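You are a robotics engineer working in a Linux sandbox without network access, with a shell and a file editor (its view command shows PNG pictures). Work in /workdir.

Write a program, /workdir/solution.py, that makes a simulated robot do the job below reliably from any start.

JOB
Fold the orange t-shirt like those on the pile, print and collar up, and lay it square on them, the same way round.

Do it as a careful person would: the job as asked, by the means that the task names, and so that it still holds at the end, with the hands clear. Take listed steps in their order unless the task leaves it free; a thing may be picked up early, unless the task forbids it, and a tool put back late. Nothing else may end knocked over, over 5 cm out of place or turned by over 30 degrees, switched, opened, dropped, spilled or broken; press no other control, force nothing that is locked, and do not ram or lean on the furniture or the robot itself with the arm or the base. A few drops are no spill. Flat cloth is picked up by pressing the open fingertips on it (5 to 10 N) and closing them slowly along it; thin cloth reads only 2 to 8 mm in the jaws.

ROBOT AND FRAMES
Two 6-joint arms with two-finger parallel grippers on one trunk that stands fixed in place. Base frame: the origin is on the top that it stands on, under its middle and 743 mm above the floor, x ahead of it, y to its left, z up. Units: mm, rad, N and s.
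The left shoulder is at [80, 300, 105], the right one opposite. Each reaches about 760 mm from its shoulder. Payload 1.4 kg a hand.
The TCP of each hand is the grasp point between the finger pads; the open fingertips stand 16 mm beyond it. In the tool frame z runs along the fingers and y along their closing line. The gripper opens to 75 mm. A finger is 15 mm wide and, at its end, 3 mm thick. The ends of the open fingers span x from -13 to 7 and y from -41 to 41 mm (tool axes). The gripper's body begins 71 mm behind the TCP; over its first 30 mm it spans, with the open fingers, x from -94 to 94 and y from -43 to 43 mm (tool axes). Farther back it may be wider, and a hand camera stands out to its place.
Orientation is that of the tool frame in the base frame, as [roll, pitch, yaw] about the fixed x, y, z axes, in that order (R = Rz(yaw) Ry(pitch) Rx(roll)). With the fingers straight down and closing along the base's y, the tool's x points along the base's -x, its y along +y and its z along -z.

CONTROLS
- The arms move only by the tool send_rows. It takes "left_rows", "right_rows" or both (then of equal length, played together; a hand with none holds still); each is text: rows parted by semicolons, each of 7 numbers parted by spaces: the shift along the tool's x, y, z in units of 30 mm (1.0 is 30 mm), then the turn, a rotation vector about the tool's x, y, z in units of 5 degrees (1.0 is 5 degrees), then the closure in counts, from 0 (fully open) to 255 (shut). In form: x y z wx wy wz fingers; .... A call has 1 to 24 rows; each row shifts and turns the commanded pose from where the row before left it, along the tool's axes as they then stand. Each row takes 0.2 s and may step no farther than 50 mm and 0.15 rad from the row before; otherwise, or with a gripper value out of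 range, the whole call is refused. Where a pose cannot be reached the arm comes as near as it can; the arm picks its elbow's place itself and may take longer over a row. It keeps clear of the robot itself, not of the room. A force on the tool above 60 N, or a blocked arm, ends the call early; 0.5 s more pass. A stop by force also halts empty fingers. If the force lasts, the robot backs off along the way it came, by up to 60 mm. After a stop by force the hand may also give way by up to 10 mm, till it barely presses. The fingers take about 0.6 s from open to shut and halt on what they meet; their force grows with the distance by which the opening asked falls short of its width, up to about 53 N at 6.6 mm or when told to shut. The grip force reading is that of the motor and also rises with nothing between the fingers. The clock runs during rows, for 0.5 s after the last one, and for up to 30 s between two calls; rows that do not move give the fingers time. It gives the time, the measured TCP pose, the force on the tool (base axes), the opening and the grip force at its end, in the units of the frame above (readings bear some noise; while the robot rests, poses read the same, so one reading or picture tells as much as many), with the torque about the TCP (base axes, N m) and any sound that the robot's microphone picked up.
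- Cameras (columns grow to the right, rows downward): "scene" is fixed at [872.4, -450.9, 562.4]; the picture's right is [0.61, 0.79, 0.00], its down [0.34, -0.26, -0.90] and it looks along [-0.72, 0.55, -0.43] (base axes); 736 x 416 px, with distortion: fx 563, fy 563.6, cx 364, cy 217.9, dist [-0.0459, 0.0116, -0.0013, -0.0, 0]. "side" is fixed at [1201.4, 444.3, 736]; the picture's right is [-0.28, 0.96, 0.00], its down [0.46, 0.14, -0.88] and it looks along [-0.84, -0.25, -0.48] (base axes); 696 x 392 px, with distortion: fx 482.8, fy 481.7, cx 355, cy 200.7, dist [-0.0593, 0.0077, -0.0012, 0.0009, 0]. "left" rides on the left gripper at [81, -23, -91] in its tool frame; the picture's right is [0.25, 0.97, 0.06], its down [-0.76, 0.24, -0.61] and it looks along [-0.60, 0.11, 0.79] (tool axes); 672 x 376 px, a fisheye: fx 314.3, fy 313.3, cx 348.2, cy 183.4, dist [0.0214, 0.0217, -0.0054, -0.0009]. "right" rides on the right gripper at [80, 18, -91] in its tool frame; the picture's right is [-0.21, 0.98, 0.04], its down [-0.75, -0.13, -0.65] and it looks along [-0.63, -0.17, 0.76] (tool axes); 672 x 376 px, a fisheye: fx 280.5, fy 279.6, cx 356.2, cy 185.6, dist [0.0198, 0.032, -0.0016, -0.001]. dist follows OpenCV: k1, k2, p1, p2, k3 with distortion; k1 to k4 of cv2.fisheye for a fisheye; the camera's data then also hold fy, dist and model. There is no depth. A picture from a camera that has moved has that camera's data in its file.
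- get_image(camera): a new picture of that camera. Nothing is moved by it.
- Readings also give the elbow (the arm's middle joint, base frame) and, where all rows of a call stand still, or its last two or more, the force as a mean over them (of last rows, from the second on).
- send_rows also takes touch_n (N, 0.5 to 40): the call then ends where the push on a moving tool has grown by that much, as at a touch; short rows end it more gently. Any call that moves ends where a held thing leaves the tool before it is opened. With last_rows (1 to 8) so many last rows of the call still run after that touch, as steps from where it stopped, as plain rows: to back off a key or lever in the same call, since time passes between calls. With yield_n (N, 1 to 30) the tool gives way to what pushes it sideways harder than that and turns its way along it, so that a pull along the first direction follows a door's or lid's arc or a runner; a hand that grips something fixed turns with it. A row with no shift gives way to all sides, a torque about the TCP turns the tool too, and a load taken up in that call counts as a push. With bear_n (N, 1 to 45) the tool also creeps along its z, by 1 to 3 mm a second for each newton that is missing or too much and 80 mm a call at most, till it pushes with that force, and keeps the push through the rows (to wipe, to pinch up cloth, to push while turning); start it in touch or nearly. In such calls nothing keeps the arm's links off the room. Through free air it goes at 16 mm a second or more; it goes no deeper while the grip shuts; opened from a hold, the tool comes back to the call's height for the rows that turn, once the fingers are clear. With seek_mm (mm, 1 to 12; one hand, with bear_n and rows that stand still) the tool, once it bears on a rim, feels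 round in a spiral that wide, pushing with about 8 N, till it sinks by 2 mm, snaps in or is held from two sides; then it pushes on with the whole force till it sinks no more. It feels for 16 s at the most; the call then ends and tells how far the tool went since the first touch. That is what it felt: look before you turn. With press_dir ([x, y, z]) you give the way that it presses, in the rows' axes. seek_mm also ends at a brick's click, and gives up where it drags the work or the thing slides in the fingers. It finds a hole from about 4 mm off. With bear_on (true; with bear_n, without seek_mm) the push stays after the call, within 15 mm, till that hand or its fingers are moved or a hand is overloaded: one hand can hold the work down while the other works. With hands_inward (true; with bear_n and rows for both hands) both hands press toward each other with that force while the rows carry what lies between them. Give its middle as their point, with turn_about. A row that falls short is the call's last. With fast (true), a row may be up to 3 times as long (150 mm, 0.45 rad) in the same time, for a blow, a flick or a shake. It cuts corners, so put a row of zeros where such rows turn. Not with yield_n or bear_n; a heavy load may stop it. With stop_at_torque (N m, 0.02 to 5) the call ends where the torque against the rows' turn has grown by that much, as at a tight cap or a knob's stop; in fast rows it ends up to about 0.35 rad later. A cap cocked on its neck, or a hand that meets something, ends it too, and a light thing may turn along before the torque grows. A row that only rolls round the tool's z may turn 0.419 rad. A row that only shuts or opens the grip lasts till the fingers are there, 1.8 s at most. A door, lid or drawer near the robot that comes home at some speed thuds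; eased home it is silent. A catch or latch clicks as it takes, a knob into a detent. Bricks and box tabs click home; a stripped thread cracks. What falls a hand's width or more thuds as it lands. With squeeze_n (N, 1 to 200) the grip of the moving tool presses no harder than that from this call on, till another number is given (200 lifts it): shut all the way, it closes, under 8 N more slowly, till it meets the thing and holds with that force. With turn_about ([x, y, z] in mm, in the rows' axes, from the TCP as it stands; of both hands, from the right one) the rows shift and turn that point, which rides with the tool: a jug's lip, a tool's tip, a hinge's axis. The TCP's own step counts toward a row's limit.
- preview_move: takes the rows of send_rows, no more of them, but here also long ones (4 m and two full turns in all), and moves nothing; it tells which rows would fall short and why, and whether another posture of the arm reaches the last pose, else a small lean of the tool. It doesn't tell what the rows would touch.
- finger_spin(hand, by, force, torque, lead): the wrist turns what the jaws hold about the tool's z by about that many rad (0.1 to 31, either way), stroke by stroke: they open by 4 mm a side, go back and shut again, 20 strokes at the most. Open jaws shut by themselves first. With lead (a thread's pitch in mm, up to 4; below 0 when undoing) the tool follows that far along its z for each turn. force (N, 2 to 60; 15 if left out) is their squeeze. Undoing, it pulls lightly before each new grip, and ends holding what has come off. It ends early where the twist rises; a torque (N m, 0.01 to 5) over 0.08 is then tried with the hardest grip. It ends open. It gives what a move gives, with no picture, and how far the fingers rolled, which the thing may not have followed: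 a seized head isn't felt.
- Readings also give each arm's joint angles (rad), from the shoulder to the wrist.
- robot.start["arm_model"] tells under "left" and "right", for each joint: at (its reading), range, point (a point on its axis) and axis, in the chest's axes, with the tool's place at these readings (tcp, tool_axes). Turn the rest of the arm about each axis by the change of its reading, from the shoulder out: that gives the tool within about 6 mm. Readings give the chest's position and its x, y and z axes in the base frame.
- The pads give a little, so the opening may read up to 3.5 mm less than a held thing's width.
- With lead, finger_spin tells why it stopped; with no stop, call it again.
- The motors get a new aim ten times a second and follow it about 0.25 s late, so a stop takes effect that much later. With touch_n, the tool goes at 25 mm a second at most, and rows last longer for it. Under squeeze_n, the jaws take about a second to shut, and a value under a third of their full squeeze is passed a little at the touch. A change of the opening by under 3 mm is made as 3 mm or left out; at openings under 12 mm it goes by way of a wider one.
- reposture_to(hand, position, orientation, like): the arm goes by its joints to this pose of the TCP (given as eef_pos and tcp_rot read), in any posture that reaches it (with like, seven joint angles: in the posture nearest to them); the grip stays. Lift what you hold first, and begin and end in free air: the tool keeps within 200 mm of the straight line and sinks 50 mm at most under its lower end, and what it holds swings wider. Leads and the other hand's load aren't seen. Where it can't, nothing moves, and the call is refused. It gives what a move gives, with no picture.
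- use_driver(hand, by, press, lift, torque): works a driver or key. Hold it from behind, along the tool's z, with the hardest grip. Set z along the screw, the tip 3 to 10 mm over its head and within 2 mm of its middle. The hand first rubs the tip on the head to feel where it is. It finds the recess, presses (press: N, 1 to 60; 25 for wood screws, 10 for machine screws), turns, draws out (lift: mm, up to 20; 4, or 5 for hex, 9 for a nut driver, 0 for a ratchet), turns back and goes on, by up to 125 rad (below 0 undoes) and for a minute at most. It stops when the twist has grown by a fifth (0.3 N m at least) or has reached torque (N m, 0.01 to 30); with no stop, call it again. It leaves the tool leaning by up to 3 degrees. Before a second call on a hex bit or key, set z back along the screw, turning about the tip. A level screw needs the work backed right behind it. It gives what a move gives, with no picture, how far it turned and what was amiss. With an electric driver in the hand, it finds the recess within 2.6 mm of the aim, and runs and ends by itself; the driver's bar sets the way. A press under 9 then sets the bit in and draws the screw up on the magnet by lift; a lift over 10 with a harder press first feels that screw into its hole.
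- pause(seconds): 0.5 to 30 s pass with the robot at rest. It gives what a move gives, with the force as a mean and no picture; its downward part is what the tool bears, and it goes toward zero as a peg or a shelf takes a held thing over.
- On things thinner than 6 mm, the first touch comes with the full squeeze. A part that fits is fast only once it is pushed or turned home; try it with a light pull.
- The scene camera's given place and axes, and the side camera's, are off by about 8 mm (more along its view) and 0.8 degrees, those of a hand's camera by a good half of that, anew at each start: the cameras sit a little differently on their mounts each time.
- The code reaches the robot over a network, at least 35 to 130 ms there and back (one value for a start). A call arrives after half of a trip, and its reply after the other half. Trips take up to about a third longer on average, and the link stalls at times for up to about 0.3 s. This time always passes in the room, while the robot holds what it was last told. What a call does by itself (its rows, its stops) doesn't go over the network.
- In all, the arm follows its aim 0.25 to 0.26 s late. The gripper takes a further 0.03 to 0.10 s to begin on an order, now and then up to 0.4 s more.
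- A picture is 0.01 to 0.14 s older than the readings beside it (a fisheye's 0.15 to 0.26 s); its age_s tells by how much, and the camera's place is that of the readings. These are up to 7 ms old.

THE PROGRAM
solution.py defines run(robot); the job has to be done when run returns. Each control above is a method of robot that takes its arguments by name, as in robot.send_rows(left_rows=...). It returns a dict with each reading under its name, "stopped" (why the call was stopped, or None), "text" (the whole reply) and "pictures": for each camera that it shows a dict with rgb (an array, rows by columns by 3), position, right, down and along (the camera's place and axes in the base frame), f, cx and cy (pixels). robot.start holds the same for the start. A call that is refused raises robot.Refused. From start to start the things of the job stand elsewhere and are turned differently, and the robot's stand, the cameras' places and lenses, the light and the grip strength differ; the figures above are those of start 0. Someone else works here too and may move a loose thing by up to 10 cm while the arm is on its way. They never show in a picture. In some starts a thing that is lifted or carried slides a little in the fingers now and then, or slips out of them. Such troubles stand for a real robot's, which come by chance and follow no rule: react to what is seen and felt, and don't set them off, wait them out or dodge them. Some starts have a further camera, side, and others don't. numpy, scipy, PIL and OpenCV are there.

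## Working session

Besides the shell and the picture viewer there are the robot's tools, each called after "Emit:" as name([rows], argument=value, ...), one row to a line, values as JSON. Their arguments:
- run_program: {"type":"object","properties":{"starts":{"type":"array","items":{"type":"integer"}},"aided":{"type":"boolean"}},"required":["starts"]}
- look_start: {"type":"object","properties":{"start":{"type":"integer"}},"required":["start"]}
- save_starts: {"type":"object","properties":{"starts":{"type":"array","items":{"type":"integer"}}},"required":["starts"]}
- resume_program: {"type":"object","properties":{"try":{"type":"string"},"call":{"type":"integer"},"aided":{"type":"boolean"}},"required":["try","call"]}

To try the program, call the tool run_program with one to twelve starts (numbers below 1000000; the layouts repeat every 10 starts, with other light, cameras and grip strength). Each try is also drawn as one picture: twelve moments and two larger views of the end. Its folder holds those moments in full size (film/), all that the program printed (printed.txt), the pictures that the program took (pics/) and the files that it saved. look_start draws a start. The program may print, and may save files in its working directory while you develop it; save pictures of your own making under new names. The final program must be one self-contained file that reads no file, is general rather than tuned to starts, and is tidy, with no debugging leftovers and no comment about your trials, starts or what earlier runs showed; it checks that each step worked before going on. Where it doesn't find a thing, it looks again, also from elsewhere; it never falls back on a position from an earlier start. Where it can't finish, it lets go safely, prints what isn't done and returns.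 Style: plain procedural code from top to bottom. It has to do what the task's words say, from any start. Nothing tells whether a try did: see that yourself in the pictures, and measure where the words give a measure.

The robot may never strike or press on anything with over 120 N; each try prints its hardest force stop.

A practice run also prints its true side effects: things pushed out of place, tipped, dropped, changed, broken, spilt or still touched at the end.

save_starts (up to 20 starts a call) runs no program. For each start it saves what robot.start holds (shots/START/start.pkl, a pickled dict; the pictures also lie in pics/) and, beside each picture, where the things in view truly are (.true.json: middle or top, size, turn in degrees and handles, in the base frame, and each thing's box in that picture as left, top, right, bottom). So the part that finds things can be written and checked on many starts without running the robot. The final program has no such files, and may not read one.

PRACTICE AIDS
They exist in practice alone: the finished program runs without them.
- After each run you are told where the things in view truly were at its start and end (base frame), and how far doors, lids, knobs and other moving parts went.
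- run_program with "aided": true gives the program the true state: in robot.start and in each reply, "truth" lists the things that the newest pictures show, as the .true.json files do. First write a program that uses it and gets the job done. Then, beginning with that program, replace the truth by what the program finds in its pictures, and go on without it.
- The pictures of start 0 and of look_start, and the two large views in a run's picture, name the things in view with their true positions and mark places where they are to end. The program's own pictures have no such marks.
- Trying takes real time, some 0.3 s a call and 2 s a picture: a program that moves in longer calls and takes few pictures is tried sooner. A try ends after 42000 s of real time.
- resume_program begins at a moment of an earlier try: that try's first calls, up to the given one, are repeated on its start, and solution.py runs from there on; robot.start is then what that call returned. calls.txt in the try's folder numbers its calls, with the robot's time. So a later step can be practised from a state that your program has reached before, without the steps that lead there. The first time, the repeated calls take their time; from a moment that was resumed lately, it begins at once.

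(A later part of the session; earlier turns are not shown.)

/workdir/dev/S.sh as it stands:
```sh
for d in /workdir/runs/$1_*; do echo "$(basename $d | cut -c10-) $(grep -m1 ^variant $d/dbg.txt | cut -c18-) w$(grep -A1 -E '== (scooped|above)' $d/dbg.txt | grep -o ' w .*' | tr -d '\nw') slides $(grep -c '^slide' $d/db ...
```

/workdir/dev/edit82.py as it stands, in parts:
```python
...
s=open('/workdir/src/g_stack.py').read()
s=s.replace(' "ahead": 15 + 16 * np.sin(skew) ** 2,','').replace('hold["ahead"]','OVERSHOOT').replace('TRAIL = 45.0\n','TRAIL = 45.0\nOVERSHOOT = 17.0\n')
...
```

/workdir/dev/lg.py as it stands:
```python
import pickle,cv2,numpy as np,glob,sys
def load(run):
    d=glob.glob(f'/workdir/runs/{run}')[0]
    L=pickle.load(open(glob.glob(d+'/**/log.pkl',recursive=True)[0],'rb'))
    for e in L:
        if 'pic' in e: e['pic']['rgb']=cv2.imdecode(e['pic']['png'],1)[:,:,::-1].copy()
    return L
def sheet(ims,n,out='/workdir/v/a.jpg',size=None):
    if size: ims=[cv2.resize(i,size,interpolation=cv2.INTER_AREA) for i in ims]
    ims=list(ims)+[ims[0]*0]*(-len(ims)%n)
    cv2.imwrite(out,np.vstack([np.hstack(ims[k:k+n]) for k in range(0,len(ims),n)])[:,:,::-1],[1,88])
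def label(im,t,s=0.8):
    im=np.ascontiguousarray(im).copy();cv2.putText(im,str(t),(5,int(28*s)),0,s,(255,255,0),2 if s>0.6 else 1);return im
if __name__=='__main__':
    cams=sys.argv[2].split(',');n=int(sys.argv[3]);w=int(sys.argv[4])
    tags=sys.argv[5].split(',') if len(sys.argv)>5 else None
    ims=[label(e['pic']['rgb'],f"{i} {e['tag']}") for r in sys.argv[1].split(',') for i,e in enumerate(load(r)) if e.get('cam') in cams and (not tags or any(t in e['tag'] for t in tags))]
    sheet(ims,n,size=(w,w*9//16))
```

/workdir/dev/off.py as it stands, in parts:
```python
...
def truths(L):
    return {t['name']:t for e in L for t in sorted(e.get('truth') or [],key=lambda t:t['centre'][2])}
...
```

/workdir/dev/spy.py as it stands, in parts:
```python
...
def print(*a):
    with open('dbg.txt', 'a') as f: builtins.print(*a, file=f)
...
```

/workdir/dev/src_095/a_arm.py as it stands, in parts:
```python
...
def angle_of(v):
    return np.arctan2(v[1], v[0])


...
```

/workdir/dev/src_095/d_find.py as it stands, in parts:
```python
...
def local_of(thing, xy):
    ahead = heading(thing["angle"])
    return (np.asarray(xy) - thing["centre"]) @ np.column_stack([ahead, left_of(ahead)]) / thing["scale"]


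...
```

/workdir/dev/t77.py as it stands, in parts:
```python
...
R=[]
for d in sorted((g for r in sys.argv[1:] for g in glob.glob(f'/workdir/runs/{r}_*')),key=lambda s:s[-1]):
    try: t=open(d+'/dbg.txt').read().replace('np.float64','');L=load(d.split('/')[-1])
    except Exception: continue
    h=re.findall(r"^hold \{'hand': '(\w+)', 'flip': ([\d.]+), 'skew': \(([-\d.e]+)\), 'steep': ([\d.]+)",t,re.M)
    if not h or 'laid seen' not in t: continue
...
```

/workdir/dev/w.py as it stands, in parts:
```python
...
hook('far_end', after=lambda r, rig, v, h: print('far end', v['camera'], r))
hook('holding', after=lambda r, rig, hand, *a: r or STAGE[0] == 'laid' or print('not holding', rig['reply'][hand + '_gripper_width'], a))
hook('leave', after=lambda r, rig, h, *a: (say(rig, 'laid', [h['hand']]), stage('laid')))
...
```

Emit:
run_program(starts=[130,131,132,133,134,135,136,137,138,139,140,146], aided=true)

```text
start 130: the program ran to its end; ended at 589 s after 467 calls; force stops 0; side effects: none; picture: runs/096_start130/film.png
truly, at the start (base frame, mm): orange club t-shirt middle [310.0, 100.0, 0.0], its own corners (two of the hem, then the upper outer ends) [[530.0, -12.0, -1.0], [263.0, -149.0, -1.0], [224.0, 72.0, 16.0], [459.0, 297.0, -1.0]], the middle of its top edge [219.0, 258.0, -1.0], 96% lying open; shirt basket middle [515.0, 448.0, 29.0], turned 28.0 degrees; folded club t-shirt middle [667.0, 202.0, 38.0]; folded club t-shirt middle [663.0, 204.0, 18.0]; shirt board middle [664.0, 204.0, 3.0], turned 13.0 degrees
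truly, at the end (base frame, mm): orange club t-shirt middle [666.0, 196.0, 63.0], its own corners (two of the hem, then the upper outer ends) [[629.0, 282.0, 65.0], [732.0, 218.0, 48.0], [624.0, 225.0, 67.0], [693.0, 252.0, 60.0]], the middle of its top edge [648.0, 295.0, 58.0], 28% lying open; shirt basket middle [515.0, 448.0, 29.0], turned 28.0 degrees; folded club t-shirt middle [666.0, 202.0, 37.0]; folded club t-shirt middle [663.0, 204.0, 18.0]; shirt board middle [664.0, 204.0, 3.0], turned 13.0 degrees

start 131: the program ran to its end; ended at 519 s after 365 calls; force stops 0; side effects: none; picture: runs/096_start131/film.png
truly, at the start (base frame, mm): orange club t-shirt middle [317.0, 246.0, -3.0], its own corners (two of the hem, then the upper outer ends) [[100.0, 114.0, -4.0], [126.0, 414.0, -3.0], [438.0, 466.0, -2.0], [398.0, 7.0, -2.0]], the middle of its top edge [497.0, 230.0, -4.0], 100% lying open; folded club t-shirt middle [428.0, 577.0, 35.0]; folded club t-shirt middle [425.0, 574.0, 16.0]; shirt board middle [425.0, 575.0, 0.0], turned 84.0 degrees; shirt basket middle [119.0, 616.0, 27.0], turned 87.0 degrees
truly, at the end (base frame, mm): orange club t-shirt middle [440.0, 572.0, 58.0], its own corners (two of the hem, then the upper outer ends) [[359.0, 562.0, 62.0], [360.0, 595.0, 64.0], [422.0, 530.0, 64.0], [395.0, 561.0, 55.0]], the middle of its top edge [349.0, 589.0, 63.0], 25% lying open; folded club t-shirt middle [428.0, 577.0, 35.0]; folded club t-shirt middle [425.0, 574.0, 16.0]; shirt board middle [425.0, 575.0, 0.0], turned 84.0 degrees

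start 132: the program ran to its end; ended at 463 s after 340 calls; force stops 0; side effects: none; picture: runs/096_start132/film.png
truly, at the start (base frame, mm): orange club t-shirt middle [296.0, 81.0, -7.0], its own corners (two of the hem, then the upper outer ends) [[44.0, 112.0, -8.0], [250.0, 331.0, -8.0], [525.0, 177.0, 5.0], [211.0, -155.0, -6.0]], the middle of its top edge [427.0, -42.0, -8.0], 100% lying open; shirt basket middle [399.0, 475.0, 23.0], turned 19.0 degrees; folded club t-shirt middle [609.0, 242.0, 32.0]; folded club t-shirt middle [605.0, 241.0, 12.0]; shirt board middle [605.0, 242.0, -3.0], turned 58.0 degrees
truly, at the end (base frame, mm): orange club t-shirt middle [612.0, 236.0, 57.0], its own corners (two of the hem, then the upper outer ends) [[543.0, 276.0, 67.0], [554.0, 293.0, 64.0], [551.0, 202.0, 64.0], [623.0, 302.0, 57.0]], the middle of its top edge [542.0, 284.0, 51.0], 24% lying open; folded club t-shirt middle [609.0, 242.0, 31.0]; shirt basket middle [399.0, 475.0, 23.0], turned 19.0 degrees; folded club t-shirt middle [605.0, 241.0, 12.0]; shirt board middle [605.0, 242.0, -3.0], turned 58.0 degrees

start 133: the program ran to its end; ended at 541 s after 411 calls; force stops 0; side effects: none; picture: runs/096_start133/film.png
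truly, at the start (base frame, mm): orange club t-shirt middle [316.0, 165.0, -7.0], its own corners (two of the hem, then the upper outer ends) [[563.0, 224.0, -8.0], [426.0, 4.0, -8.0], [135.0, -10.0, -8.0], [311.0, 415.0, -7.0]], the middle of its top edge [149.0, 233.0, -8.0], 100% lying open; folded club t-shirt middle [602.0, 398.0, 31.0]; folded club t-shirt middle [598.0, 396.0, 12.0]; shirt board middle [598.0, 397.0, -4.0], turned 75.0 degrees; shirt basket middle [360.0, 562.0, 23.0], turned 59.0 degrees
truly, at the end (base frame, mm): orange club t-shirt middle [609.0, 389.0, 56.0], its own corners (two of the hem, then the upper outer ends) [[524.0, 401.0, 68.0], [556.0, 446.0, 64.0], [577.0, 352.0, 60.0], [569.0, 396.0, 50.0]], the middle of its top edge [518.0, 416.0, 63.0], 27% lying open; folded club t-shirt middle [602.0, 398.0, 31.0]; folded club t-shirt middle [598.0, 396.0, 12.0]; shirt board middle [598.0, 397.0, -4.0], turned 75.0 degrees; shirt basket middle [360.0, 562.0, 23.0], turned 59.0 degrees

start 134: the program ran to its end; ended at 467 s after 359 calls; force stops 0; side effects: none; picture: runs/096_start134/film.png
truly, at the start (base frame, mm): orange club t-shirt middle [327.0, -59.0, -1.0], its own corners (two of the hem, then the upper outer ends) [[504.0, -242.0, -1.0], [205.0, -282.0, -1.0], [86.0, 11.0, 0.0], [542.0, 72.0, 0.0]], the middle of its top edge [304.0, 120.0, -1.0], 100% lying open; shirt basket middle [671.0, 164.0, 30.0], turned 9.0 degrees; folded club t-shirt middle [671.0, -139.0, 38.0]; folded club t-shirt middle [666.0, -138.0, 19.0]; shirt board middle [667.0, -137.0, 3.0], turned 31.0 degrees
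truly, at the end (base frame, mm): orange club t-shirt middle [670.0, -142.0, 66.0], its own corners (two of the hem, then the upper outer ends) [[594.0, -77.0, 60.0], [684.0, -129.0, 49.0], [649.0, -116.0, 56.0], [697.0, -88.0, 71.0]], the middle of its top edge [617.0, -59.0, 60.0], 24% lying open; folded club t-shirt middle [664.0, -137.0, 37.0]; folded club t-shirt middle [661.0, -136.0, 18.0]; shirt board middle [667.0, -137.0, 3.0], turned 31.0 degrees; shirt basket middle [671.0, 164.0, 30.0], turned 9.0 degrees

start 135: the program ran to its end; ended at 559 s after 412 calls; force stops 0; side effects: none; picture: runs/096_start135/film.png
truly, at the start (base frame, mm): orange club t-shirt middle [316.0, 153.0, -3.0], its own corners (two of the hem, then the upper outer ends) [[72.0, 101.0, -4.0], [193.0, 377.0, -4.0], [429.0, 189.0, 15.0], [323.0, -92.0, -4.0]], the middle of its top edge [484.0, 89.0, -4.0], 99% lying open; folded club t-shirt middle [502.0, 456.0, 35.0]; folded club t-shirt middle [499.0, 453.0, 15.0]; shirt board middle [499.0, 454.0, 0.0], turned 83.0 degrees; shirt basket middle [249.0, 554.0, 26.0], turned 78.0 degrees
truly, at the end (base frame, mm): orange club t-shirt middle [511.0, 452.0, 59.0], its own corners (two of the hem, then the upper outer ends) [[422.0, 436.0, 67.0], [431.0, 492.0, 70.0], [483.0, 413.0, 71.0], [467.0, 466.0, 56.0]], the middle of its top edge [418.0, 468.0, 68.0], 25% lying open; folded club t-shirt middle [502.0, 456.0, 34.0]; folded club t-shirt middle [499.0, 453.0, 15.0]; shirt board middle [499.0, 454.0, 0.0], turned 83.0 degrees; shirt basket middle [249.0, 554.0, 26.0], turned 78.0 degrees

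start 136: the program ran to its end; ended at 765 s after 609 calls; force stops 0; side effects: none; picture: runs/096_start136/film.png
truly, at the start (base frame, mm): orange club t-shirt middle [317.0, -236.0, -3.0], its own corners (two of the hem, then the upper outer ends) [[321.0, -490.0, -4.0], [207.0, -314.0, 22.0], [181.0, -23.0, -3.0], [561.0, -283.0, -3.0]], the middle of its top edge [416.0, -88.0, -4.0], 100% lying open; folded club t-shirt middle [565.0, -538.0, 35.0]; folded club t-shirt middle [564.0, -534.0, 16.0]; shirt board middle [565.0, -534.0, 0.0], turned -32.0 degrees; shirt basket middle [741.0, -307.0, 27.0], turned -36.0 degrees
truly, at the end (base frame, mm): orange club t-shirt middle [558.0, -550.0, 61.0], its own corners (two of the hem, then the upper outer ends) [[598.0, -470.0, 55.0], [570.0, -532.0, 45.0], [531.0, -511.0, 71.0], [581.0, -518.0, 52.0]], the middle of its top edge [617.0, -469.0, 47.0], 25% lying open; folded club t-shirt middle [565.0, -537.0, 34.0]; folded club t-shirt middle [564.0, -534.0, 15.0]; shirt board middle [565.0, -534.0, 0.0], turned -32.0 degrees; shirt basket middle [741.0, -307.0, 27.0], turned -36.0 degrees

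start 137: the program ran to its end; ended at 417 s after 338 calls; force stops 0; side effects: none; picture: runs/096_start137/film.png
truly, at the start (base frame, mm): orange club t-shirt middle [320.0, -131.0, -6.0], its own corners (two of the hem, then the upper outer ends) [[463.0, -337.0, 1.0], [166.0, -333.0, -7.0], [92.0, -26.0, -6.0], [551.0, -35.0, -5.0]], the middle of its top edge [323.0, 49.0, -7.0], 100% lying open; folded club t-shirt middle [581.0, -291.0, 32.0]; folded club t-shirt middle [578.0, -287.0, 13.0]; shirt board middle [580.0, -287.0, -3.0], turned -14.0 degrees; shirt basket middle [711.0, -37.0, 24.0], turned -10.0 degrees
truly, at the end (base frame, mm): orange club t-shirt middle [579.0, -303.0, 56.0], its own corners (two of the hem, then the upper outer ends) [[578.0, -214.0, 56.0], [610.0, -213.0, 63.0], [613.0, -293.0, 50.0], [630.0, -301.0, 65.0]], the middle of its top edge [601.0, -212.0, 63.0], 24% lying open; folded club t-shirt middle [581.0, -290.0, 32.0]; folded club t-shirt middle [579.0, -287.0, 13.0]; shirt board middle [580.0, -287.0, -3.0], turned -14.0 degrees

start 138: the program ran to its end; ended at 478 s after 358 calls; force stops 0; side effects: none; picture: runs/096_start138/film.png
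truly, at the start (base frame, mm): orange club t-shirt middle [321.0, 184.0, -6.0], its own corners (two of the hem, then the upper outer ends) [[575.0, 197.0, -6.0], [409.0, -55.0, -6.0], [109.0, 47.0, -5.0], [363.0, 432.0, -5.0]], the middle of its top edge [170.0, 283.0, -6.0], 100% lying open; folded club t-shirt middle [587.0, 413.0, 33.0]; folded club t-shirt middle [583.0, 410.0, 14.0]; shirt board middle [583.0, 411.0, -2.0], turned 81.0 degrees; shirt basket middle [332.0, 605.0, 25.0], turned 64.0 degrees
truly, at the end (base frame, mm): orange club t-shirt middle [589.0, 410.0, 57.0], its own corners (two of the hem, then the upper outer ends) [[496.0, 397.0, 61.0], [514.0, 440.0, 64.0], [542.0, 397.0, 56.0], [580.0, 465.0, 58.0]], the middle of its top edge [502.0, 420.0, 59.0], 26% lying open; folded club t-shirt middle [586.0, 413.0, 33.0]; folded club t-shirt middle [583.0, 410.0, 13.0]; shirt board middle [583.0, 411.0, -2.0], turned 81.0 degrees; shirt basket middle [332.0, 605.0, 25.0], turned 64.0 degrees

start 139: the program ran to its end; ended at 487 s after 340 calls; force stops 0; side effects: none; picture: runs/096_start139/film.png
truly, at the start (base frame, mm): orange club t-shirt middle [322.0, 261.0, -6.0], its own corners (two of the hem, then the upper outer ends) [[565.0, 330.0, -7.0], [459.0, 48.0, -7.0], [166.0, 125.0, -8.0], [304.0, 510.0, -7.0]], the middle of its top edge [153.0, 321.0, -7.0], 100% lying open; folded club t-shirt middle [519.0, 613.0, 32.0]; folded club t-shirt middle [516.0, 610.0, 12.0]; shirt board middle [516.0, 611.0, -3.0], turned 85.0 degrees; shirt basket middle [219.0, 672.0, 23.0], turned 81.0 degrees
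truly, at the end (base frame, mm): orange club t-shirt middle [523.0, 612.0, 55.0], its own corners (two of the hem, then the upper outer ends) [[430.0, 603.0, 64.0], [431.0, 624.0, 67.0], [525.0, 649.0, 50.0], [514.0, 662.0, 56.0]], the middle of its top edge [435.0, 617.0, 70.0], 24% lying open; folded club t-shirt middle [519.0, 613.0, 31.0]; folded club t-shirt middle [516.0, 610.0, 12.0]; shirt board middle [516.0, 611.0, -3.0], turned 85.0 degrees

start 140: the program ran to its end; ended at 529 s after 409 calls; force stops 0; side effects: none; picture: runs/096_start140/film.png
truly, at the start (base frame, mm): orange club t-shirt middle [310.0, 100.0, 0.0], its own corners (two of the hem, then the upper outer ends) [[530.0, -12.0, -1.0], [263.0, -149.0, -1.0], [224.0, 72.0, 16.0], [459.0, 297.0, -1.0]], the middle of its top edge [219.0, 258.0, -1.0], 96% lying open; shirt basket middle [515.0, 448.0, 29.0], turned 28.0 degrees; folded club t-shirt middle [667.0, 202.0, 38.0]; folded club t-shirt middle [663.0, 204.0, 18.0]; shirt board middle [664.0, 204.0, 3.0], turned 13.0 degrees
truly, at the end (base frame, mm): orange club t-shirt middle [669.0, 180.0, 61.0], its own corners (two of the hem, then the upper outer ends) [[636.0, 263.0, 74.0], [666.0, 277.0, 71.0], [609.0, 179.0, 64.0], [680.0, 202.0, 56.0]], the middle of its top edge [656.0, 265.0, 72.0], 25% lying open; shirt basket middle [515.0, 448.0, 29.0], turned 28.0 degrees; folded club t-shirt middle [667.0, 202.0, 37.0]; folded club t-shirt middle [663.0, 204.0, 18.0]; shirt board middle [664.0, 204.0, 3.0], turned 13.0 degrees

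start 146: the program ran to its end; ended at 601 s after 470 calls; force stops 0; side effects: none; picture: runs/096_start146/film.png
truly, at the start (base frame, mm): orange club t-shirt middle [317.0, -236.0, -3.0], its own corners (two of the hem, then the upper outer ends) [[321.0, -490.0, -4.0], [207.0, -314.0, 22.0], [181.0, -23.0, -3.0], [561.0, -283.0, -3.0]], the middle of its top edge [416.0, -88.0, -4.0], 100% lying open; folded club t-shirt middle [565.0, -538.0, 35.0]; folded club t-shirt middle [564.0, -534.0, 16.0]; shirt board middle [565.0, -534.0, 0.0], turned -32.0 degrees; shirt basket middle [741.0, -307.0, 27.0], turned -36.0 degrees
truly, at the end (base frame, mm): orange club t-shirt middle [567.0, -540.0, 58.0], its own corners (two of the hem, then the upper outer ends) [[607.0, -471.0, 65.0], [631.0, -463.0, 63.0], [529.0, -507.0, 59.0], [558.0, -524.0, 53.0]], the middle of its top edge [624.0, -471.0, 64.0], 23% lying open; folded club t-shirt middle [565.0, -538.0, 34.0]; folded club t-shirt middle [564.0, -534.0, 15.0]; shirt board middle [565.0, -534.0, 0.0], turned -32.0 degrees; shirt basket middle [741.0, -307.0, 27.0], turned -36.0 degrees
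```

```bash
cd /workdir/dev; cp solution_095.py ../solution.py; bash S.sh 096
```

```text
130  0} w  5.9  5.9 slides 7 mincov 0.89 s nan s nan 
measured 0 mean -4 2;not holding 0.0 (1.1,)
== pinch False call 143 clock 171.5 real 514
TRUE end mean -6 1 | neck 95 -3 | corners -96 -70, 74 -89, 96 77, -84 87 | turn -5 | z 15 41
131  0} w  8.0  8.0 slides 5 mincov 0.96 r 1 r 0 s nan s nan 
measured -1 mean -11 5;TRUE end mean -12 4 | neck 80 -4 | corners -93 -77, 66 -75, 78 67, -93 86 | turn -3 | z 12 37
132  18} w  8.3  8.1 slides 4 mincov 0.93 r 0 r -16 r 0 r -2 
measured -16 mean 13 2;measured -2 mean -5 3;TRUE end mean -6 3 | neck 79 0 | corners -95 -62, 80 -76, 92 66, -87 84 | turn -5 | z 15 35
133  0} w  7.7  7.7 slides 7 mincov 0.95 r 5 r -10 r 5 r 7 
measured -15 mean 8 5;measured 2 mean -9 7;TRUE end mean -9 7 | neck 86 4 | corners -100 -72, 74 -78, 83 80, -90 94 | turn -3 | z 14 35
134  0} w  5.6  5.6 slides 5 mincov 0.97 l -15 l nan s nan s nan s -5 s -10 
measured -5 mean -5 -1;TRUE end mean -7 -3 | neck 91 0 | corners -86 -75, 89 -70, 77 77, -89 62 | turn 4 | z 18 41
135  0} w  8.0  8.0 slides 6 mincov 0.92 r 4 r 7 s 5 s 5 
measured 2 mean -9 4;TRUE end mean -9 3 | neck 85 -2 | corners -101 -71, 75 -80, 80 75, -92 87 | turn -4 | z 14 37
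136  0} w  5.3  3.2 slides 12 mincov 0.83 l -5 l nan 
measured 0 mean -10 -1;not holding 0.8 (2.3,)
== pinch False call 375 clock 489.1 real 2194
TRUE end mean -15 -1 | neck 85 -8 | corners -99 -75, 99 -53, 79 66, -94 72 | turn 2 | z 15 40
137  -20} w  7.3  6.8 slides 4 mincov 0.95 l 0 l 13 s -1 s 13 l 0 l 6 s -1 s 7 
measured 14 mean -24 0;measured 7 mean -12 -1;TRUE end mean -13 -1 | neck 81 -1 | corners -94 -76, 75 -74, 66 73, -99 71 | turn 1 | z 13 33
138  0} w  8.6  8.6 slides 5 mincov 0.97 r 2 r 0 s 11 s 3 
measured -5 mean -1 3;TRUE end mean -3 2 | neck 84 6 | corners -93 -73, 83 -81, 86 75, -82 86 | turn -3 | z 14 34
139  -20} w  8.3  8.0 slides 4 mincov 0.95 r 9 r 20 s nan s nan r 9 r 9 s nan s nan 
measured 11 mean -15 0;measured 0 mean -4 0;TRUE end mean -4 1 | neck 84 3 | corners -87 -72, 81 -73, 72 78, -95 75 | turn 0 | z 13 36
140  -20} w  5.6  5.6 slides 6 mincov 0.9 
measured 0 mean -21 2;TRUE end mean -22 3 | neck 64 -3 | corners -108 -69, 81 -74, 78 57, -108 78 | turn -4 | z 13 36
146  0} w  7.4  7.0 slides 8 mincov 0.9 l -14 l nan 
measured 0 mean -1 -3;TRUE end mean -1 -3 | neck 88 -15 | corners -83 -77, 100 -72, 86 67, -84 69 | turn 0 | z 13 39
```

```bash
cd /workdir/dev; cat > t78.py <<'EOF'
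from off import *
for run in sys.argv[1:]:
    L=load(run);last=None;out=[]
    for e in L:
        o=truths([e]).get('orange club t-shirt')
        if not o or e['call']<230: continue
        c=np.array(o['centre']);F={'centre':c[:2],'angle':angle_of(np.array(o['neck'][:2])-c[:2]),'scale':1};h=local_of(F,np.array(o['own_corners'])[:2,:2]).ravel()
        if last is None or np.abs(h-last).max()>15: out.append('%d %s %s'%(e['call'],e['tag'],h.round().astype(int)));last=h
    print(run,' | '.join(out))
EOF
python t78.py 096_start130 096_start134 096_start136; python res.py 096:130,134,136,140 4 330 l
```

```text
096_start130 231 slid [-201 -150 -205  149] | 249 lead True [-216  -92 -188   72] | 302 lead True [-193  -33 -194   16] | 356 lead True [ 84  23  81 -28] | 447 scooped [ 38  23  84 -50] | 453 down [ 80  23   9 -68]
096_start134 232 slid [-190  -30 -198   23] | 253 lead True [ 91  29  93 -27] | 337 scooped [ 34  28  76 -19] | 343 down [ 83  29   2 -20]
096_start136 230 slid [-192 -156 -200  132] | 255 lead True [-216  -87 -185   93] | 331 lead True [-193  -15 -199   35] | 455 lead True [ 83  21  92 -31] | 589 scooped [20 12 76 46] | 595 down [76 17 20  2]
130 'ahead': 0 skew 0.6 off [-6  1] top 41 w 5.9 fails 1 0 notes 0
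134 'ahead': 0 skew 0.8 off [-7 -3] top 41 w 5.6 fails 0 0 notes 0
136 'ahead': 0 skew 0.8 off [-15  -1] top 40 w 5.3 fails 1 0 notes 0
140 'ahead': -20 skew 0.6 off [-22   3] top 36 w 5.6 fails 0 0 notes 0
```

View /workdir/v/a.jpg

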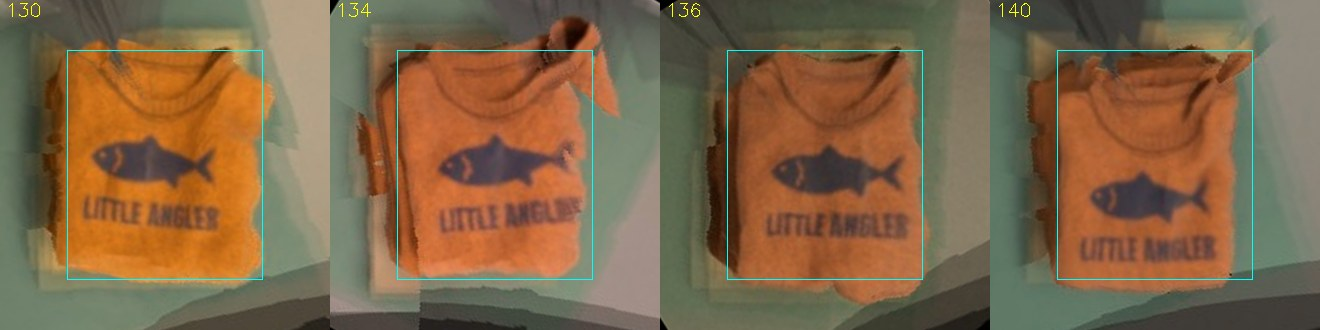

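```bash
cd /workdir/dev; cat > t79.py <<'EOF'
from off import *
R=[]
for d in sorted((g for r in sys.argv[1:] for g in glob.glob(f'/workdir/runs/{r}_*')),key=lambda s:s[-1]):
    t=open(d+'/dbg.txt').read().replace('np.float64','');L=load(d.split('/')[-1])
    h=re.findall(r"^hold \{'hand': '(\w+)', 'flip': ([\d.]+), 'skew': \(([-\d.e]+)\), 'steep': ([\d.]+)",t,re.M)
    i=[k for k,e in enumerate(L) if 'state' in e and e['tag']=='scoop']
    if not h or not i: continue
    i=i[0];rig=L[i]['state'];pk=L[i]['more']['packet'];hand=h[0][0]
    a=truths(L[:i])['orange club t-shirt'];E=[e for e in L[i:] if e['tag']=='scooped' and 'pic' in e][:3];b=truths(E).get('orange club t-shirt')
    if not b: continue
    hem=lambda o:local_of(pk,np.array(o['own_corners'])[:2,:2]);mv=local_of(pk,b['centre'][:2])-local_of(pk,a['centre'][:2])
    R.append((float(h[0][2]),'%s %s%d sk%.1f w%.1f mv%d hem0 %s d %s'%(d.split('start')[1],hand[0],float(h[0][1])>1,float(h[0][2]),E[0]['reply'][hand+'_gripper_width'],mv[0],(hem(a)[:,0]-pk['size'][0]/2).round().astype(int),(hem(b)-hem(a))[:,0].round().astype(int))))
print(' | '.join(s for k,s in R if k>.4));print();print(' | '.join(s.split(' ',3)[3] for k,s in R if k<=.4))
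EOF
python t79.py 087 092 094 096 | sed 's/\[ */[/g;s/  */ /g'; grep -l "roll" e*.py | tr '\n' ' '
```

```text
90 l0 sk0.7 w7.0 mv-7 hem0 [-7 -5] d [-10 -4] | 100 l0 sk0.6 w3.8 mv-6 hem0 [-17 -17] d [-17 -13] | 130 l0 sk0.6 w5.9 mv-2 hem0 [-21 -23] d [-9 -5] | 140 l0 sk0.6 w5.6 mv-6 hem0 [-13 -9] d [-11 -6] | 94 r0 sk0.7 w6.6 mv-1 hem0 [-20 -23] d [-6 -3] | 104 r0 sk0.8 w75.1 mv-1 hem0 [-14 -10] d [-2 -1] | 114 r0 sk0.8 w6.5 mv0 hem0 [-20 -18] d [-8 -4] | 124 r0 sk0.8 w7.1 mv-1 hem0 [-28 -35] d [-12 -5] | 104 r0 sk0.7 w6.4 mv-1 hem0 [-11 -23] d [-8 -4] | 134 r0 sk0.8 w5.6 mv-3 hem0 [-17 -14] d [-10 -3] | 96 r0 sk0.7 w7.0 mv-2 hem0 [-13 -7] d [-8 -5] | 206 r0 sk0.7 w6.5 mv-3 hem0 [-16 -102] d [-8 -1] | 116 r0 sk0.7 w6.7 mv-3 hem0 [-19 -9] d [-9 -9] | 136 r0 sk0.8 w5.3 mv0 hem0 [-24 -17] d [-8 -2] | 146 r0 sk0.7 w7.4 mv-3 hem0 [-21 -7] d [-6 -4] | 97 r0 sk0.7 w7.3 mv0 hem0 [-24 -19] d [-5 -1] | 87 r0 sk0.8 w4.0 mv-3 hem0 [-24 -20] d [-8 -6] | 107 r0 sk0.7 w6.6 mv-4 hem0 [-31 -23] d [-11 -10] | 117 r0 sk0.7 w7.3 mv-1 hem0 [-19 -11] d [-8 -7] | 137 r0 sk0.7 w7.3 mv-3 hem0 [-23 -15] d [-9 -10]

w8.4 mv-4 hem0 [-18 -17] d [-6 -13] | w8.7 mv-7 hem0 [-15 -19] d [-14 -11] | w7.3 mv-5 hem0 [-12 -16] d [-20 -17] | w8.0 mv-13 hem0 [-9 -16] d [-24 -27] | w8.8 mv-11 hem0 [-21 -21] d [-21 -25] | w8.2 mv-8 hem0 [-13 -8] d [-30 -31] | w8.5 mv-5 hem0 [-15 -21] d [-27 -11] | w8.3 mv-9 hem0 [-30 -28] d [-13 -17] | w6.9 mv-3 hem0 [-1 -18] d [-11 -4] | w8.1 mv-7 hem0 [-10 -26] d [-30 -9] | w8.2 mv-8 hem0 [-3 -18] d [-36 -13] | w8.6 mv-4 hem0 [-1 -25] d [-10 -9] | w7.7 mv-4 hem0 [-12 -34] d [-9 -4] | w8.0 mv-9 hem0 [-22 -17] d [-14 -37] | w8.2 mv-17 hem0 [-19 -20] d [-18 -25] | w8.2 mv-9 hem0 [-22 -26] d [-10 -17] | w8.0 mv-12 hem0 [-15 -16] d [-17 -25] | w9.0 mv-6 hem0 [-20 -26] d [-14 -21]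 | w7.8 mv-3 hem0 [-15 -19] d [-8 -8] | w8.4 mv-10 hem0 [-15 -21] d [-30 -25] | w8.6 mv-7 hem0 [-17 -26] d [-12 -16] | w8.1 mv-7 hem0 [-20 -21] d [-14 -16] | w8.3 mv-8 hem0 [-12 -11] d [-23 -29] | w7.9 mv-4 hem0 [-15 -7] d [-10 -11] | w8.2 mv-13 hem0 [-13 -13] d [-37 -22] | w7.6 mv-10 hem0 [-12 -9] d [-36 -24] | w8.3 mv-3 hem0 [-12 -13] d [-10 -8]
e1.py e17.py e18.py e8.py e_survey.py 
```

```bash
cd /workdir && cmp solution.py dev/solution_095.py && echo same && python -m py_compile solution.py && wc -l solution.py && grep -nE "open\(|np\.load|pickle|imwrite|imread|truth|\.save\(|TODO|debug" solution.py; grep -nE "^(import|from) " solution.py; sed -n 1,60p solution.py
```

```text
same
1807 solution.py
5:import itertools
6:import re
8:import cv2
9:import numpy as np
10:from scipy import ndimage
11:from scipy.optimize import least_squares
12:from scipy.spatial import ConvexHull
13:from scipy.spatial.transform import Rotation
"""Folds the t-shirt that lies on the table and lays it on the pile of folded ones.

Lengths are in mm and angles in rad, in the base frame. The dict `rig` carries the robot and all that is known so far.
"""
import itertools
import re

import cv2
import numpy as np
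from scipy import ndimage
from scipy.optimize import least_squares
from scipy.spatial import ConvexHull
from scipy.spatial.transform import Rotation

HANDS = ("left", "right")
OTHER = {"left": "right", "right": "left"}
UP = np.array([0.0, 0.0, 1.0])

# The arms: each joint's place in the link before it, its axis, and the range that is used.
BASE = {"left": np.array([60.0, 300.0]), "right": np.array([60.0, -300.0])}
LINKS = np.array([[0, 0, 104.9], [20, 0, 0], [0, 0, 264], [-60.07, 0, 244.94], [0, 0, 74.1], [0, 0, 0]], float)
AXES = np.eye(3)[[2, 1, 1, 1, 0, 2]]
TCP = np.array([44.0, 0.0, 166.2])
TIP = np.array([-2.0, 0.0, 16.0])
Q_LOW = np.array([-2.3, -0.25, 0.45, -1.45, -1.35, -2.0])
Q_HIGH = np.array([2.3, 1.9, 2.85, 1.49, 1.35, 2.0])
STIFFNESS = np.array([80.0, 80.0, 80.0, 10.0, 10.0, 10.0]) * 1000
LINK_WEIGHTS = np.array([12.0, 9.0, 15.0])


class Unfinished(Exception):
    """The job cannot go on; the message tells why."""


# ---------------------------------------------------------------- geometry and kinematics

def unit(v):
    return np.asarray(v, float) / (np.linalg.norm(v) + 1e-12)


def heading(angle):
    return np.array([np.cos(angle), np.sin(angle)])


def left_of(v):
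    return np.array([-v[1], v[0]])


def angle_of(v):
    return np.arctan2(v[1], v[0])


def wrap(angle):
    return (angle + np.pi) % (2 * np.pi) - np.pi


def turn(rotvec):
    rotvec = np.asarray(rotvec, float)
    if rotvec.ndim == 1:
        return cv2.Rodrigues(rotvec)[0]
```

```bash
cd /workdir && tail -n 170 solution.py
```

```text
    stops = [(20, 75, back, 0, 0) for back in (SCOOP_DEPTH + 25, 40, 0)] + lifting_stops({**hold, "hang": 65})
    tips, axes = zip(*(scoop_pose(rig, hold, packet, *stop) for stop in stops))
    under = make_grip(tips, 75, (axes[0][None], np.zeros(1)), turn_of(axes @ axes[0].T))
    at = np.r_[spot(packet, (30 - packet["size"][0] / 2, 0)), rig["table"] + 8]
    pin = make_grip([at], 70, pinch_axes(packet["angle"] + np.pi / 2, (-0.4, 0, 0.4)))
    return [{**under, "hand": hold["hand"]}, {**pin, "stays": 6}]


def carrying_way(rig, hold, packet):
    """The way that lifts the packet and carries it toward the pile's far end."""
    hand, height = hold["hand"], lifting_stops(hold)[-1][0]
    way = scoop_way(rig, hold, packet, lifting_stops(hold))
    end = scoop_way(rig, hold, laying_place(rig, hold), laying_stops(hold, rig["pile"]["top"])[:1])
    for q in np.linspace(way[-1][0], end[0][0], 11)[1:]:
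        tip, R = tip_pose(rig, hand, q)
        way.append((joints_for(rig, hand, np.r_[tip[:2], rig["table"] + height], R, q), 0))
    return way


def out_of_way(rig, hand, way):
    """The arm drawn in, and turned so that it stands clear of the other hand's way and of what that hand carries."""
    passed = arm_balls(OTHER[hand], np.array([q for q, _ in way]))
    passed = np.vstack([*passed, passed[:, -1] + [0, 0, -70, 75]])
    q = np.array([[bearing, shoulder, *PARKED[2:5], rig["joints"][hand][5]]
                  for bearing in np.linspace(-1.3, 1.3, 27) for shoulder in (0, -0.2)])
    balls = arm_balls(hand, q)
    misses = np.minimum([gap(balls, passed) - 60, room_gap(rig, balls), own_gap(balls) - 30], 0)
    return q[((misses ** 2).sum(0) / 400 + 0.3 * q[:, 0] ** 2 - 3 * q[:, 1]).argmin()]


def scoop(rig, hold, packet, plan):
    """Slides one finger under the packet and shuts the other on it. Tells whether the whole packet is held."""
    hand, other, start = hold["hand"], OTHER[hold["hand"]], SCOOP_DEPTH + 25
    down = scoop_way(rig, hold, packet, [(height, 75, start) for height in (70, 40, 18, 6)])
    pin = [(pressing(other, joints_for(rig, other, plan[other]["tips"][0] + height * UP, plan[other]["R"], level=300), force), 70)
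           for height, force in ((100, 0), (50, 0), (15, 0), (0, PIN_PRESS))]
    backs = start + 0.1, *np.linspace(start, -SCOOP_OVERRUN, 13), 0.1 - SCOOP_OVERRUN, -SCOOP_OVERRUN / 2, 0.1
    under = scoop_way(rig, hold, packet, [(0, 75, back) for back in backs], 2.0)
    shut = scoop_way(rig, hold, packet, [(4, 60), (9, 45), (14, 30), (18, 15), (20, 0), (20.1, 0), (20.2, 0)])
    if approach(rig, {hand: down[0][0], other: pin[0][0]}, {hand: 75, other: 70}) and not disturbed(rig, rig["free"] > 0, 20):
        away = pin[::-1] + lifted_way(rig, other, pin[0][0], out_of_way(rig, other, carrying_way(rig, hold, packet)), 70)
        stages = {other: pin}, {hand: down + under}, {other: away}, {hand: shut}
        if all(follow(rig, ways) for ways in stages) and holding(rig, hand, *PACKET_IN_JAWS):
            return True
        out = scoop_way(rig, hold, packet, [(10, 75, back) for back in (0, 0.1, start / 2, start)])
        follow(rig, {hand: out if rig["opening"][hand] < 75 else down[2:3]})
    rig["failed"].append(plan)
    rise(rig, plan)
    return False


def lower(rig, hold, place):
    """Lays the held packet down on a place. Tells whether the hand got down."""
    way = scoop_way(rig, hold, place, laying_stops(hold, place["top"]))
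    return any(follow(rig, {hold["hand"]: way[first:]}, 0.5) for first in (0, 2, 5))


def leave(rig, hold, place):
    """Opens the fingers and slides the lower one out from under the packet."""
    if not follow(rig, {hold["hand"]: scoop_way(rig, hold, place, leaving_stops(hold, place["top"]))}, 0.7):
        follow(rig, {hold["hand"]: scoop_way(rig, hold, place, leaving_stops(hold, place["top"] + 20)[4:])}, 0.7)


def pile_views(rig, hold, place):
    """Views along the pile to its far end, by fixed cameras and by the free hand's, which stays where it is from then on."""
    other, far = OTHER[hold["hand"]], spot(place, (-place["size"][0] / 2, 0))
    way = scoop_way(rig, hold, place, laying_stops(hold, place["top"])[::7] + leaving_stops(hold, place["top"])[-2:])
    q = view_joints(rig, other, np.r_[far, place["top"]], np.r_[far, 440], 0.0, [q for q, _ in way])
    ways = {other: lifted_way(rig, other, rig["joints"][other], q, 0.0)}
    if narrowness(rig["joints"], ways) < 2:
        follow(rig, ways, pace=2.0)
    rig["reply"] = rig["robot"].pause(seconds=0.5)
    return [view for view in [take_view(rig, other), *rig["watched"]] if (view["place"][:2] - far) @ heading(place["angle"]) > 50]


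def far_end(rig, view, height):
    """How far beyond the pile's far end the view shows cloth of this height to end; not a number if that is hidden."""
    pile, beyond = rig["pile"], np.arange(90, -40, -1.0)
    grid = {"xy": spot(pile, np.stack(np.meshgrid(-pile["size"][0] / 2 - beyond, np.arange(-50, 51, 5)), -1)).astype(np.float32)}
    cloth, bare = (from_above(view, layer, grid, rig["table"] + height) > 0.5 for layer in ("cloth", "bare"))
    ends = [beyond[k] for k, row in zip(joined_to(cloth, beyond < -30).argmax(1), bare) if k > 3 and row[k - 3]]
    return np.median(ends) if len(ends) > 4 else np.nan


def overhang(rig, before):
    """How far a shirt on the pile sticks out over its far end, by the cameras that took these views of the bare pile."""
    found = []
    for view in before:
        old, new = far_end(rig, view, rig["pile"]["top"] - 12), far_end(rig, take_view(rig, view["camera"]), rig["pile"]["top"] + 15)
        if np.isfinite(new) and (-45 < old < 12 or new > 0):
            found.append(new - old if -45 < old < 12 else new)
    return np.median(found or [0.0])


def lay_on_pile(rig, hold):
    """Lays the packet on the pile, and anew if its fold doesn't come to lie over the pile's. Tells whether it was let go there."""
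    place = laying_place(rig, hold)
    before = pile_views(rig, hold, place)
    for tolerance in (9, 12, np.inf):
        if not lower(rig, hold, place):
            return False
        excess = overhang(rig, before)
        if abs(excess) <= tolerance:
            break
        follow(rig, {hold["hand"]: scoop_way(rig, hold, place, laying_stops(hold, place["top"], 10.0)[::-1])}, 0.5)
        place = {**place, "centre": spot(place, (np.clip(1.1 * excess, -20, 28), 0))}
    leave(rig, hold, place)
    return True


def carry(rig, hold, packet):
    """Carries the packet to the pile and lays it there, or back if anything is amiss on the way. Tells whether it is on the pile."""
    hand, way = hold["hand"], carrying_way(rig, hold, packet)
    over = all(follow(rig, {hand: part}, 0.7) and holding(rig, hand, 0.7 * PACKET_IN_JAWS[0]) for part in (way[:1], way[1:3], way[3:]))
    if over and not disturbed(rig, pile_part(rig, PLAN, 0), rig["pile"]["top"], carrying=True) and lay_on_pile(rig, hold):
        return True
    reached = np.argmin([np.abs(q - rig["joints"][hand]).sum() for q, _ in way])
    follow(rig, {OTHER[hand]: [(out_of_way(rig, OTHER[hand], way), 0.0)]})
    follow(rig, {hand: way[max(reached, 2):1:-1]}, 0.7)
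    lower(rig, hold, {**packet, "top": 0.0})
    leave(rig, hold, {**packet, "top": 0.0})
    return False


def stack(rig, packet):
    """Lays the packet on the pile, the same way round as the shirts there."""
    for _ in range(4):
        centre = rig["pile"]["centre"]
        find_pile(rig, look_around(rig, nearer_hand(centre), centre, WIDE_STANDS), packet)
        packet = see_packet(rig, packet)
        hold = choose_hold(rig, packet)
        packet, plan = make_room(rig, packet, lambda placed: scoop_grips(rig, hold, placed), see_packet)
        if scoop(rig, hold, packet, plan) and carry(rig, hold, packet):
            return
    raise Unfinished("the folded shirt is not on the pile")


def check_pile(rig):
    """Looks whether the pile has grown by a shirt that lies square on it, with its print over the one below."""
    pile = rig["pile"]
    grown = see_folded(rig, pile["centre"], pile["top"] + 28, 28, pile["angle"])
    if grown is None or grown["top"] < pile["top"] + 12 or grown["print"] < 1000:
        raise Unfinished("the shirt does not lie on the pile with its print up")
    offset = local_of(pile, grown["print_middle"]) - local_of(pile, pile["print_middle"])
    if np.abs(offset).max() > 25 or abs(wrap(grown["angle"] - pile["angle"])) > 0.25:
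        raise Unfinished("the shirt does not lie square on the pile")


# ---------------------------------------------------------------- the job

def withdraw(rig):
    """Lets go of whatever is still held, and parks the arms."""
    holders = [hand for hand in HANDS if rig["opening"][hand] == 0 and holding(rig, hand)]
    if holders:
        let_go(rig, holders)
    travel(rig, {hand: parked(rig, hand) for hand in HANDS})


def run(robot):
    rig = make_rig(robot)
    try:
        shirt = find_things(rig)
        shirt = fold_sides(rig, shirt)
        packet = fold_half(rig, shirt)
        stack(rig, packet)
        check_pile(rig)
        print("The shirt is folded and lies on the pile.")
    except (Unfinished, robot.Refused) as trouble:
        print("Not done: %s." % trouble)
    withdraw(rig)
```

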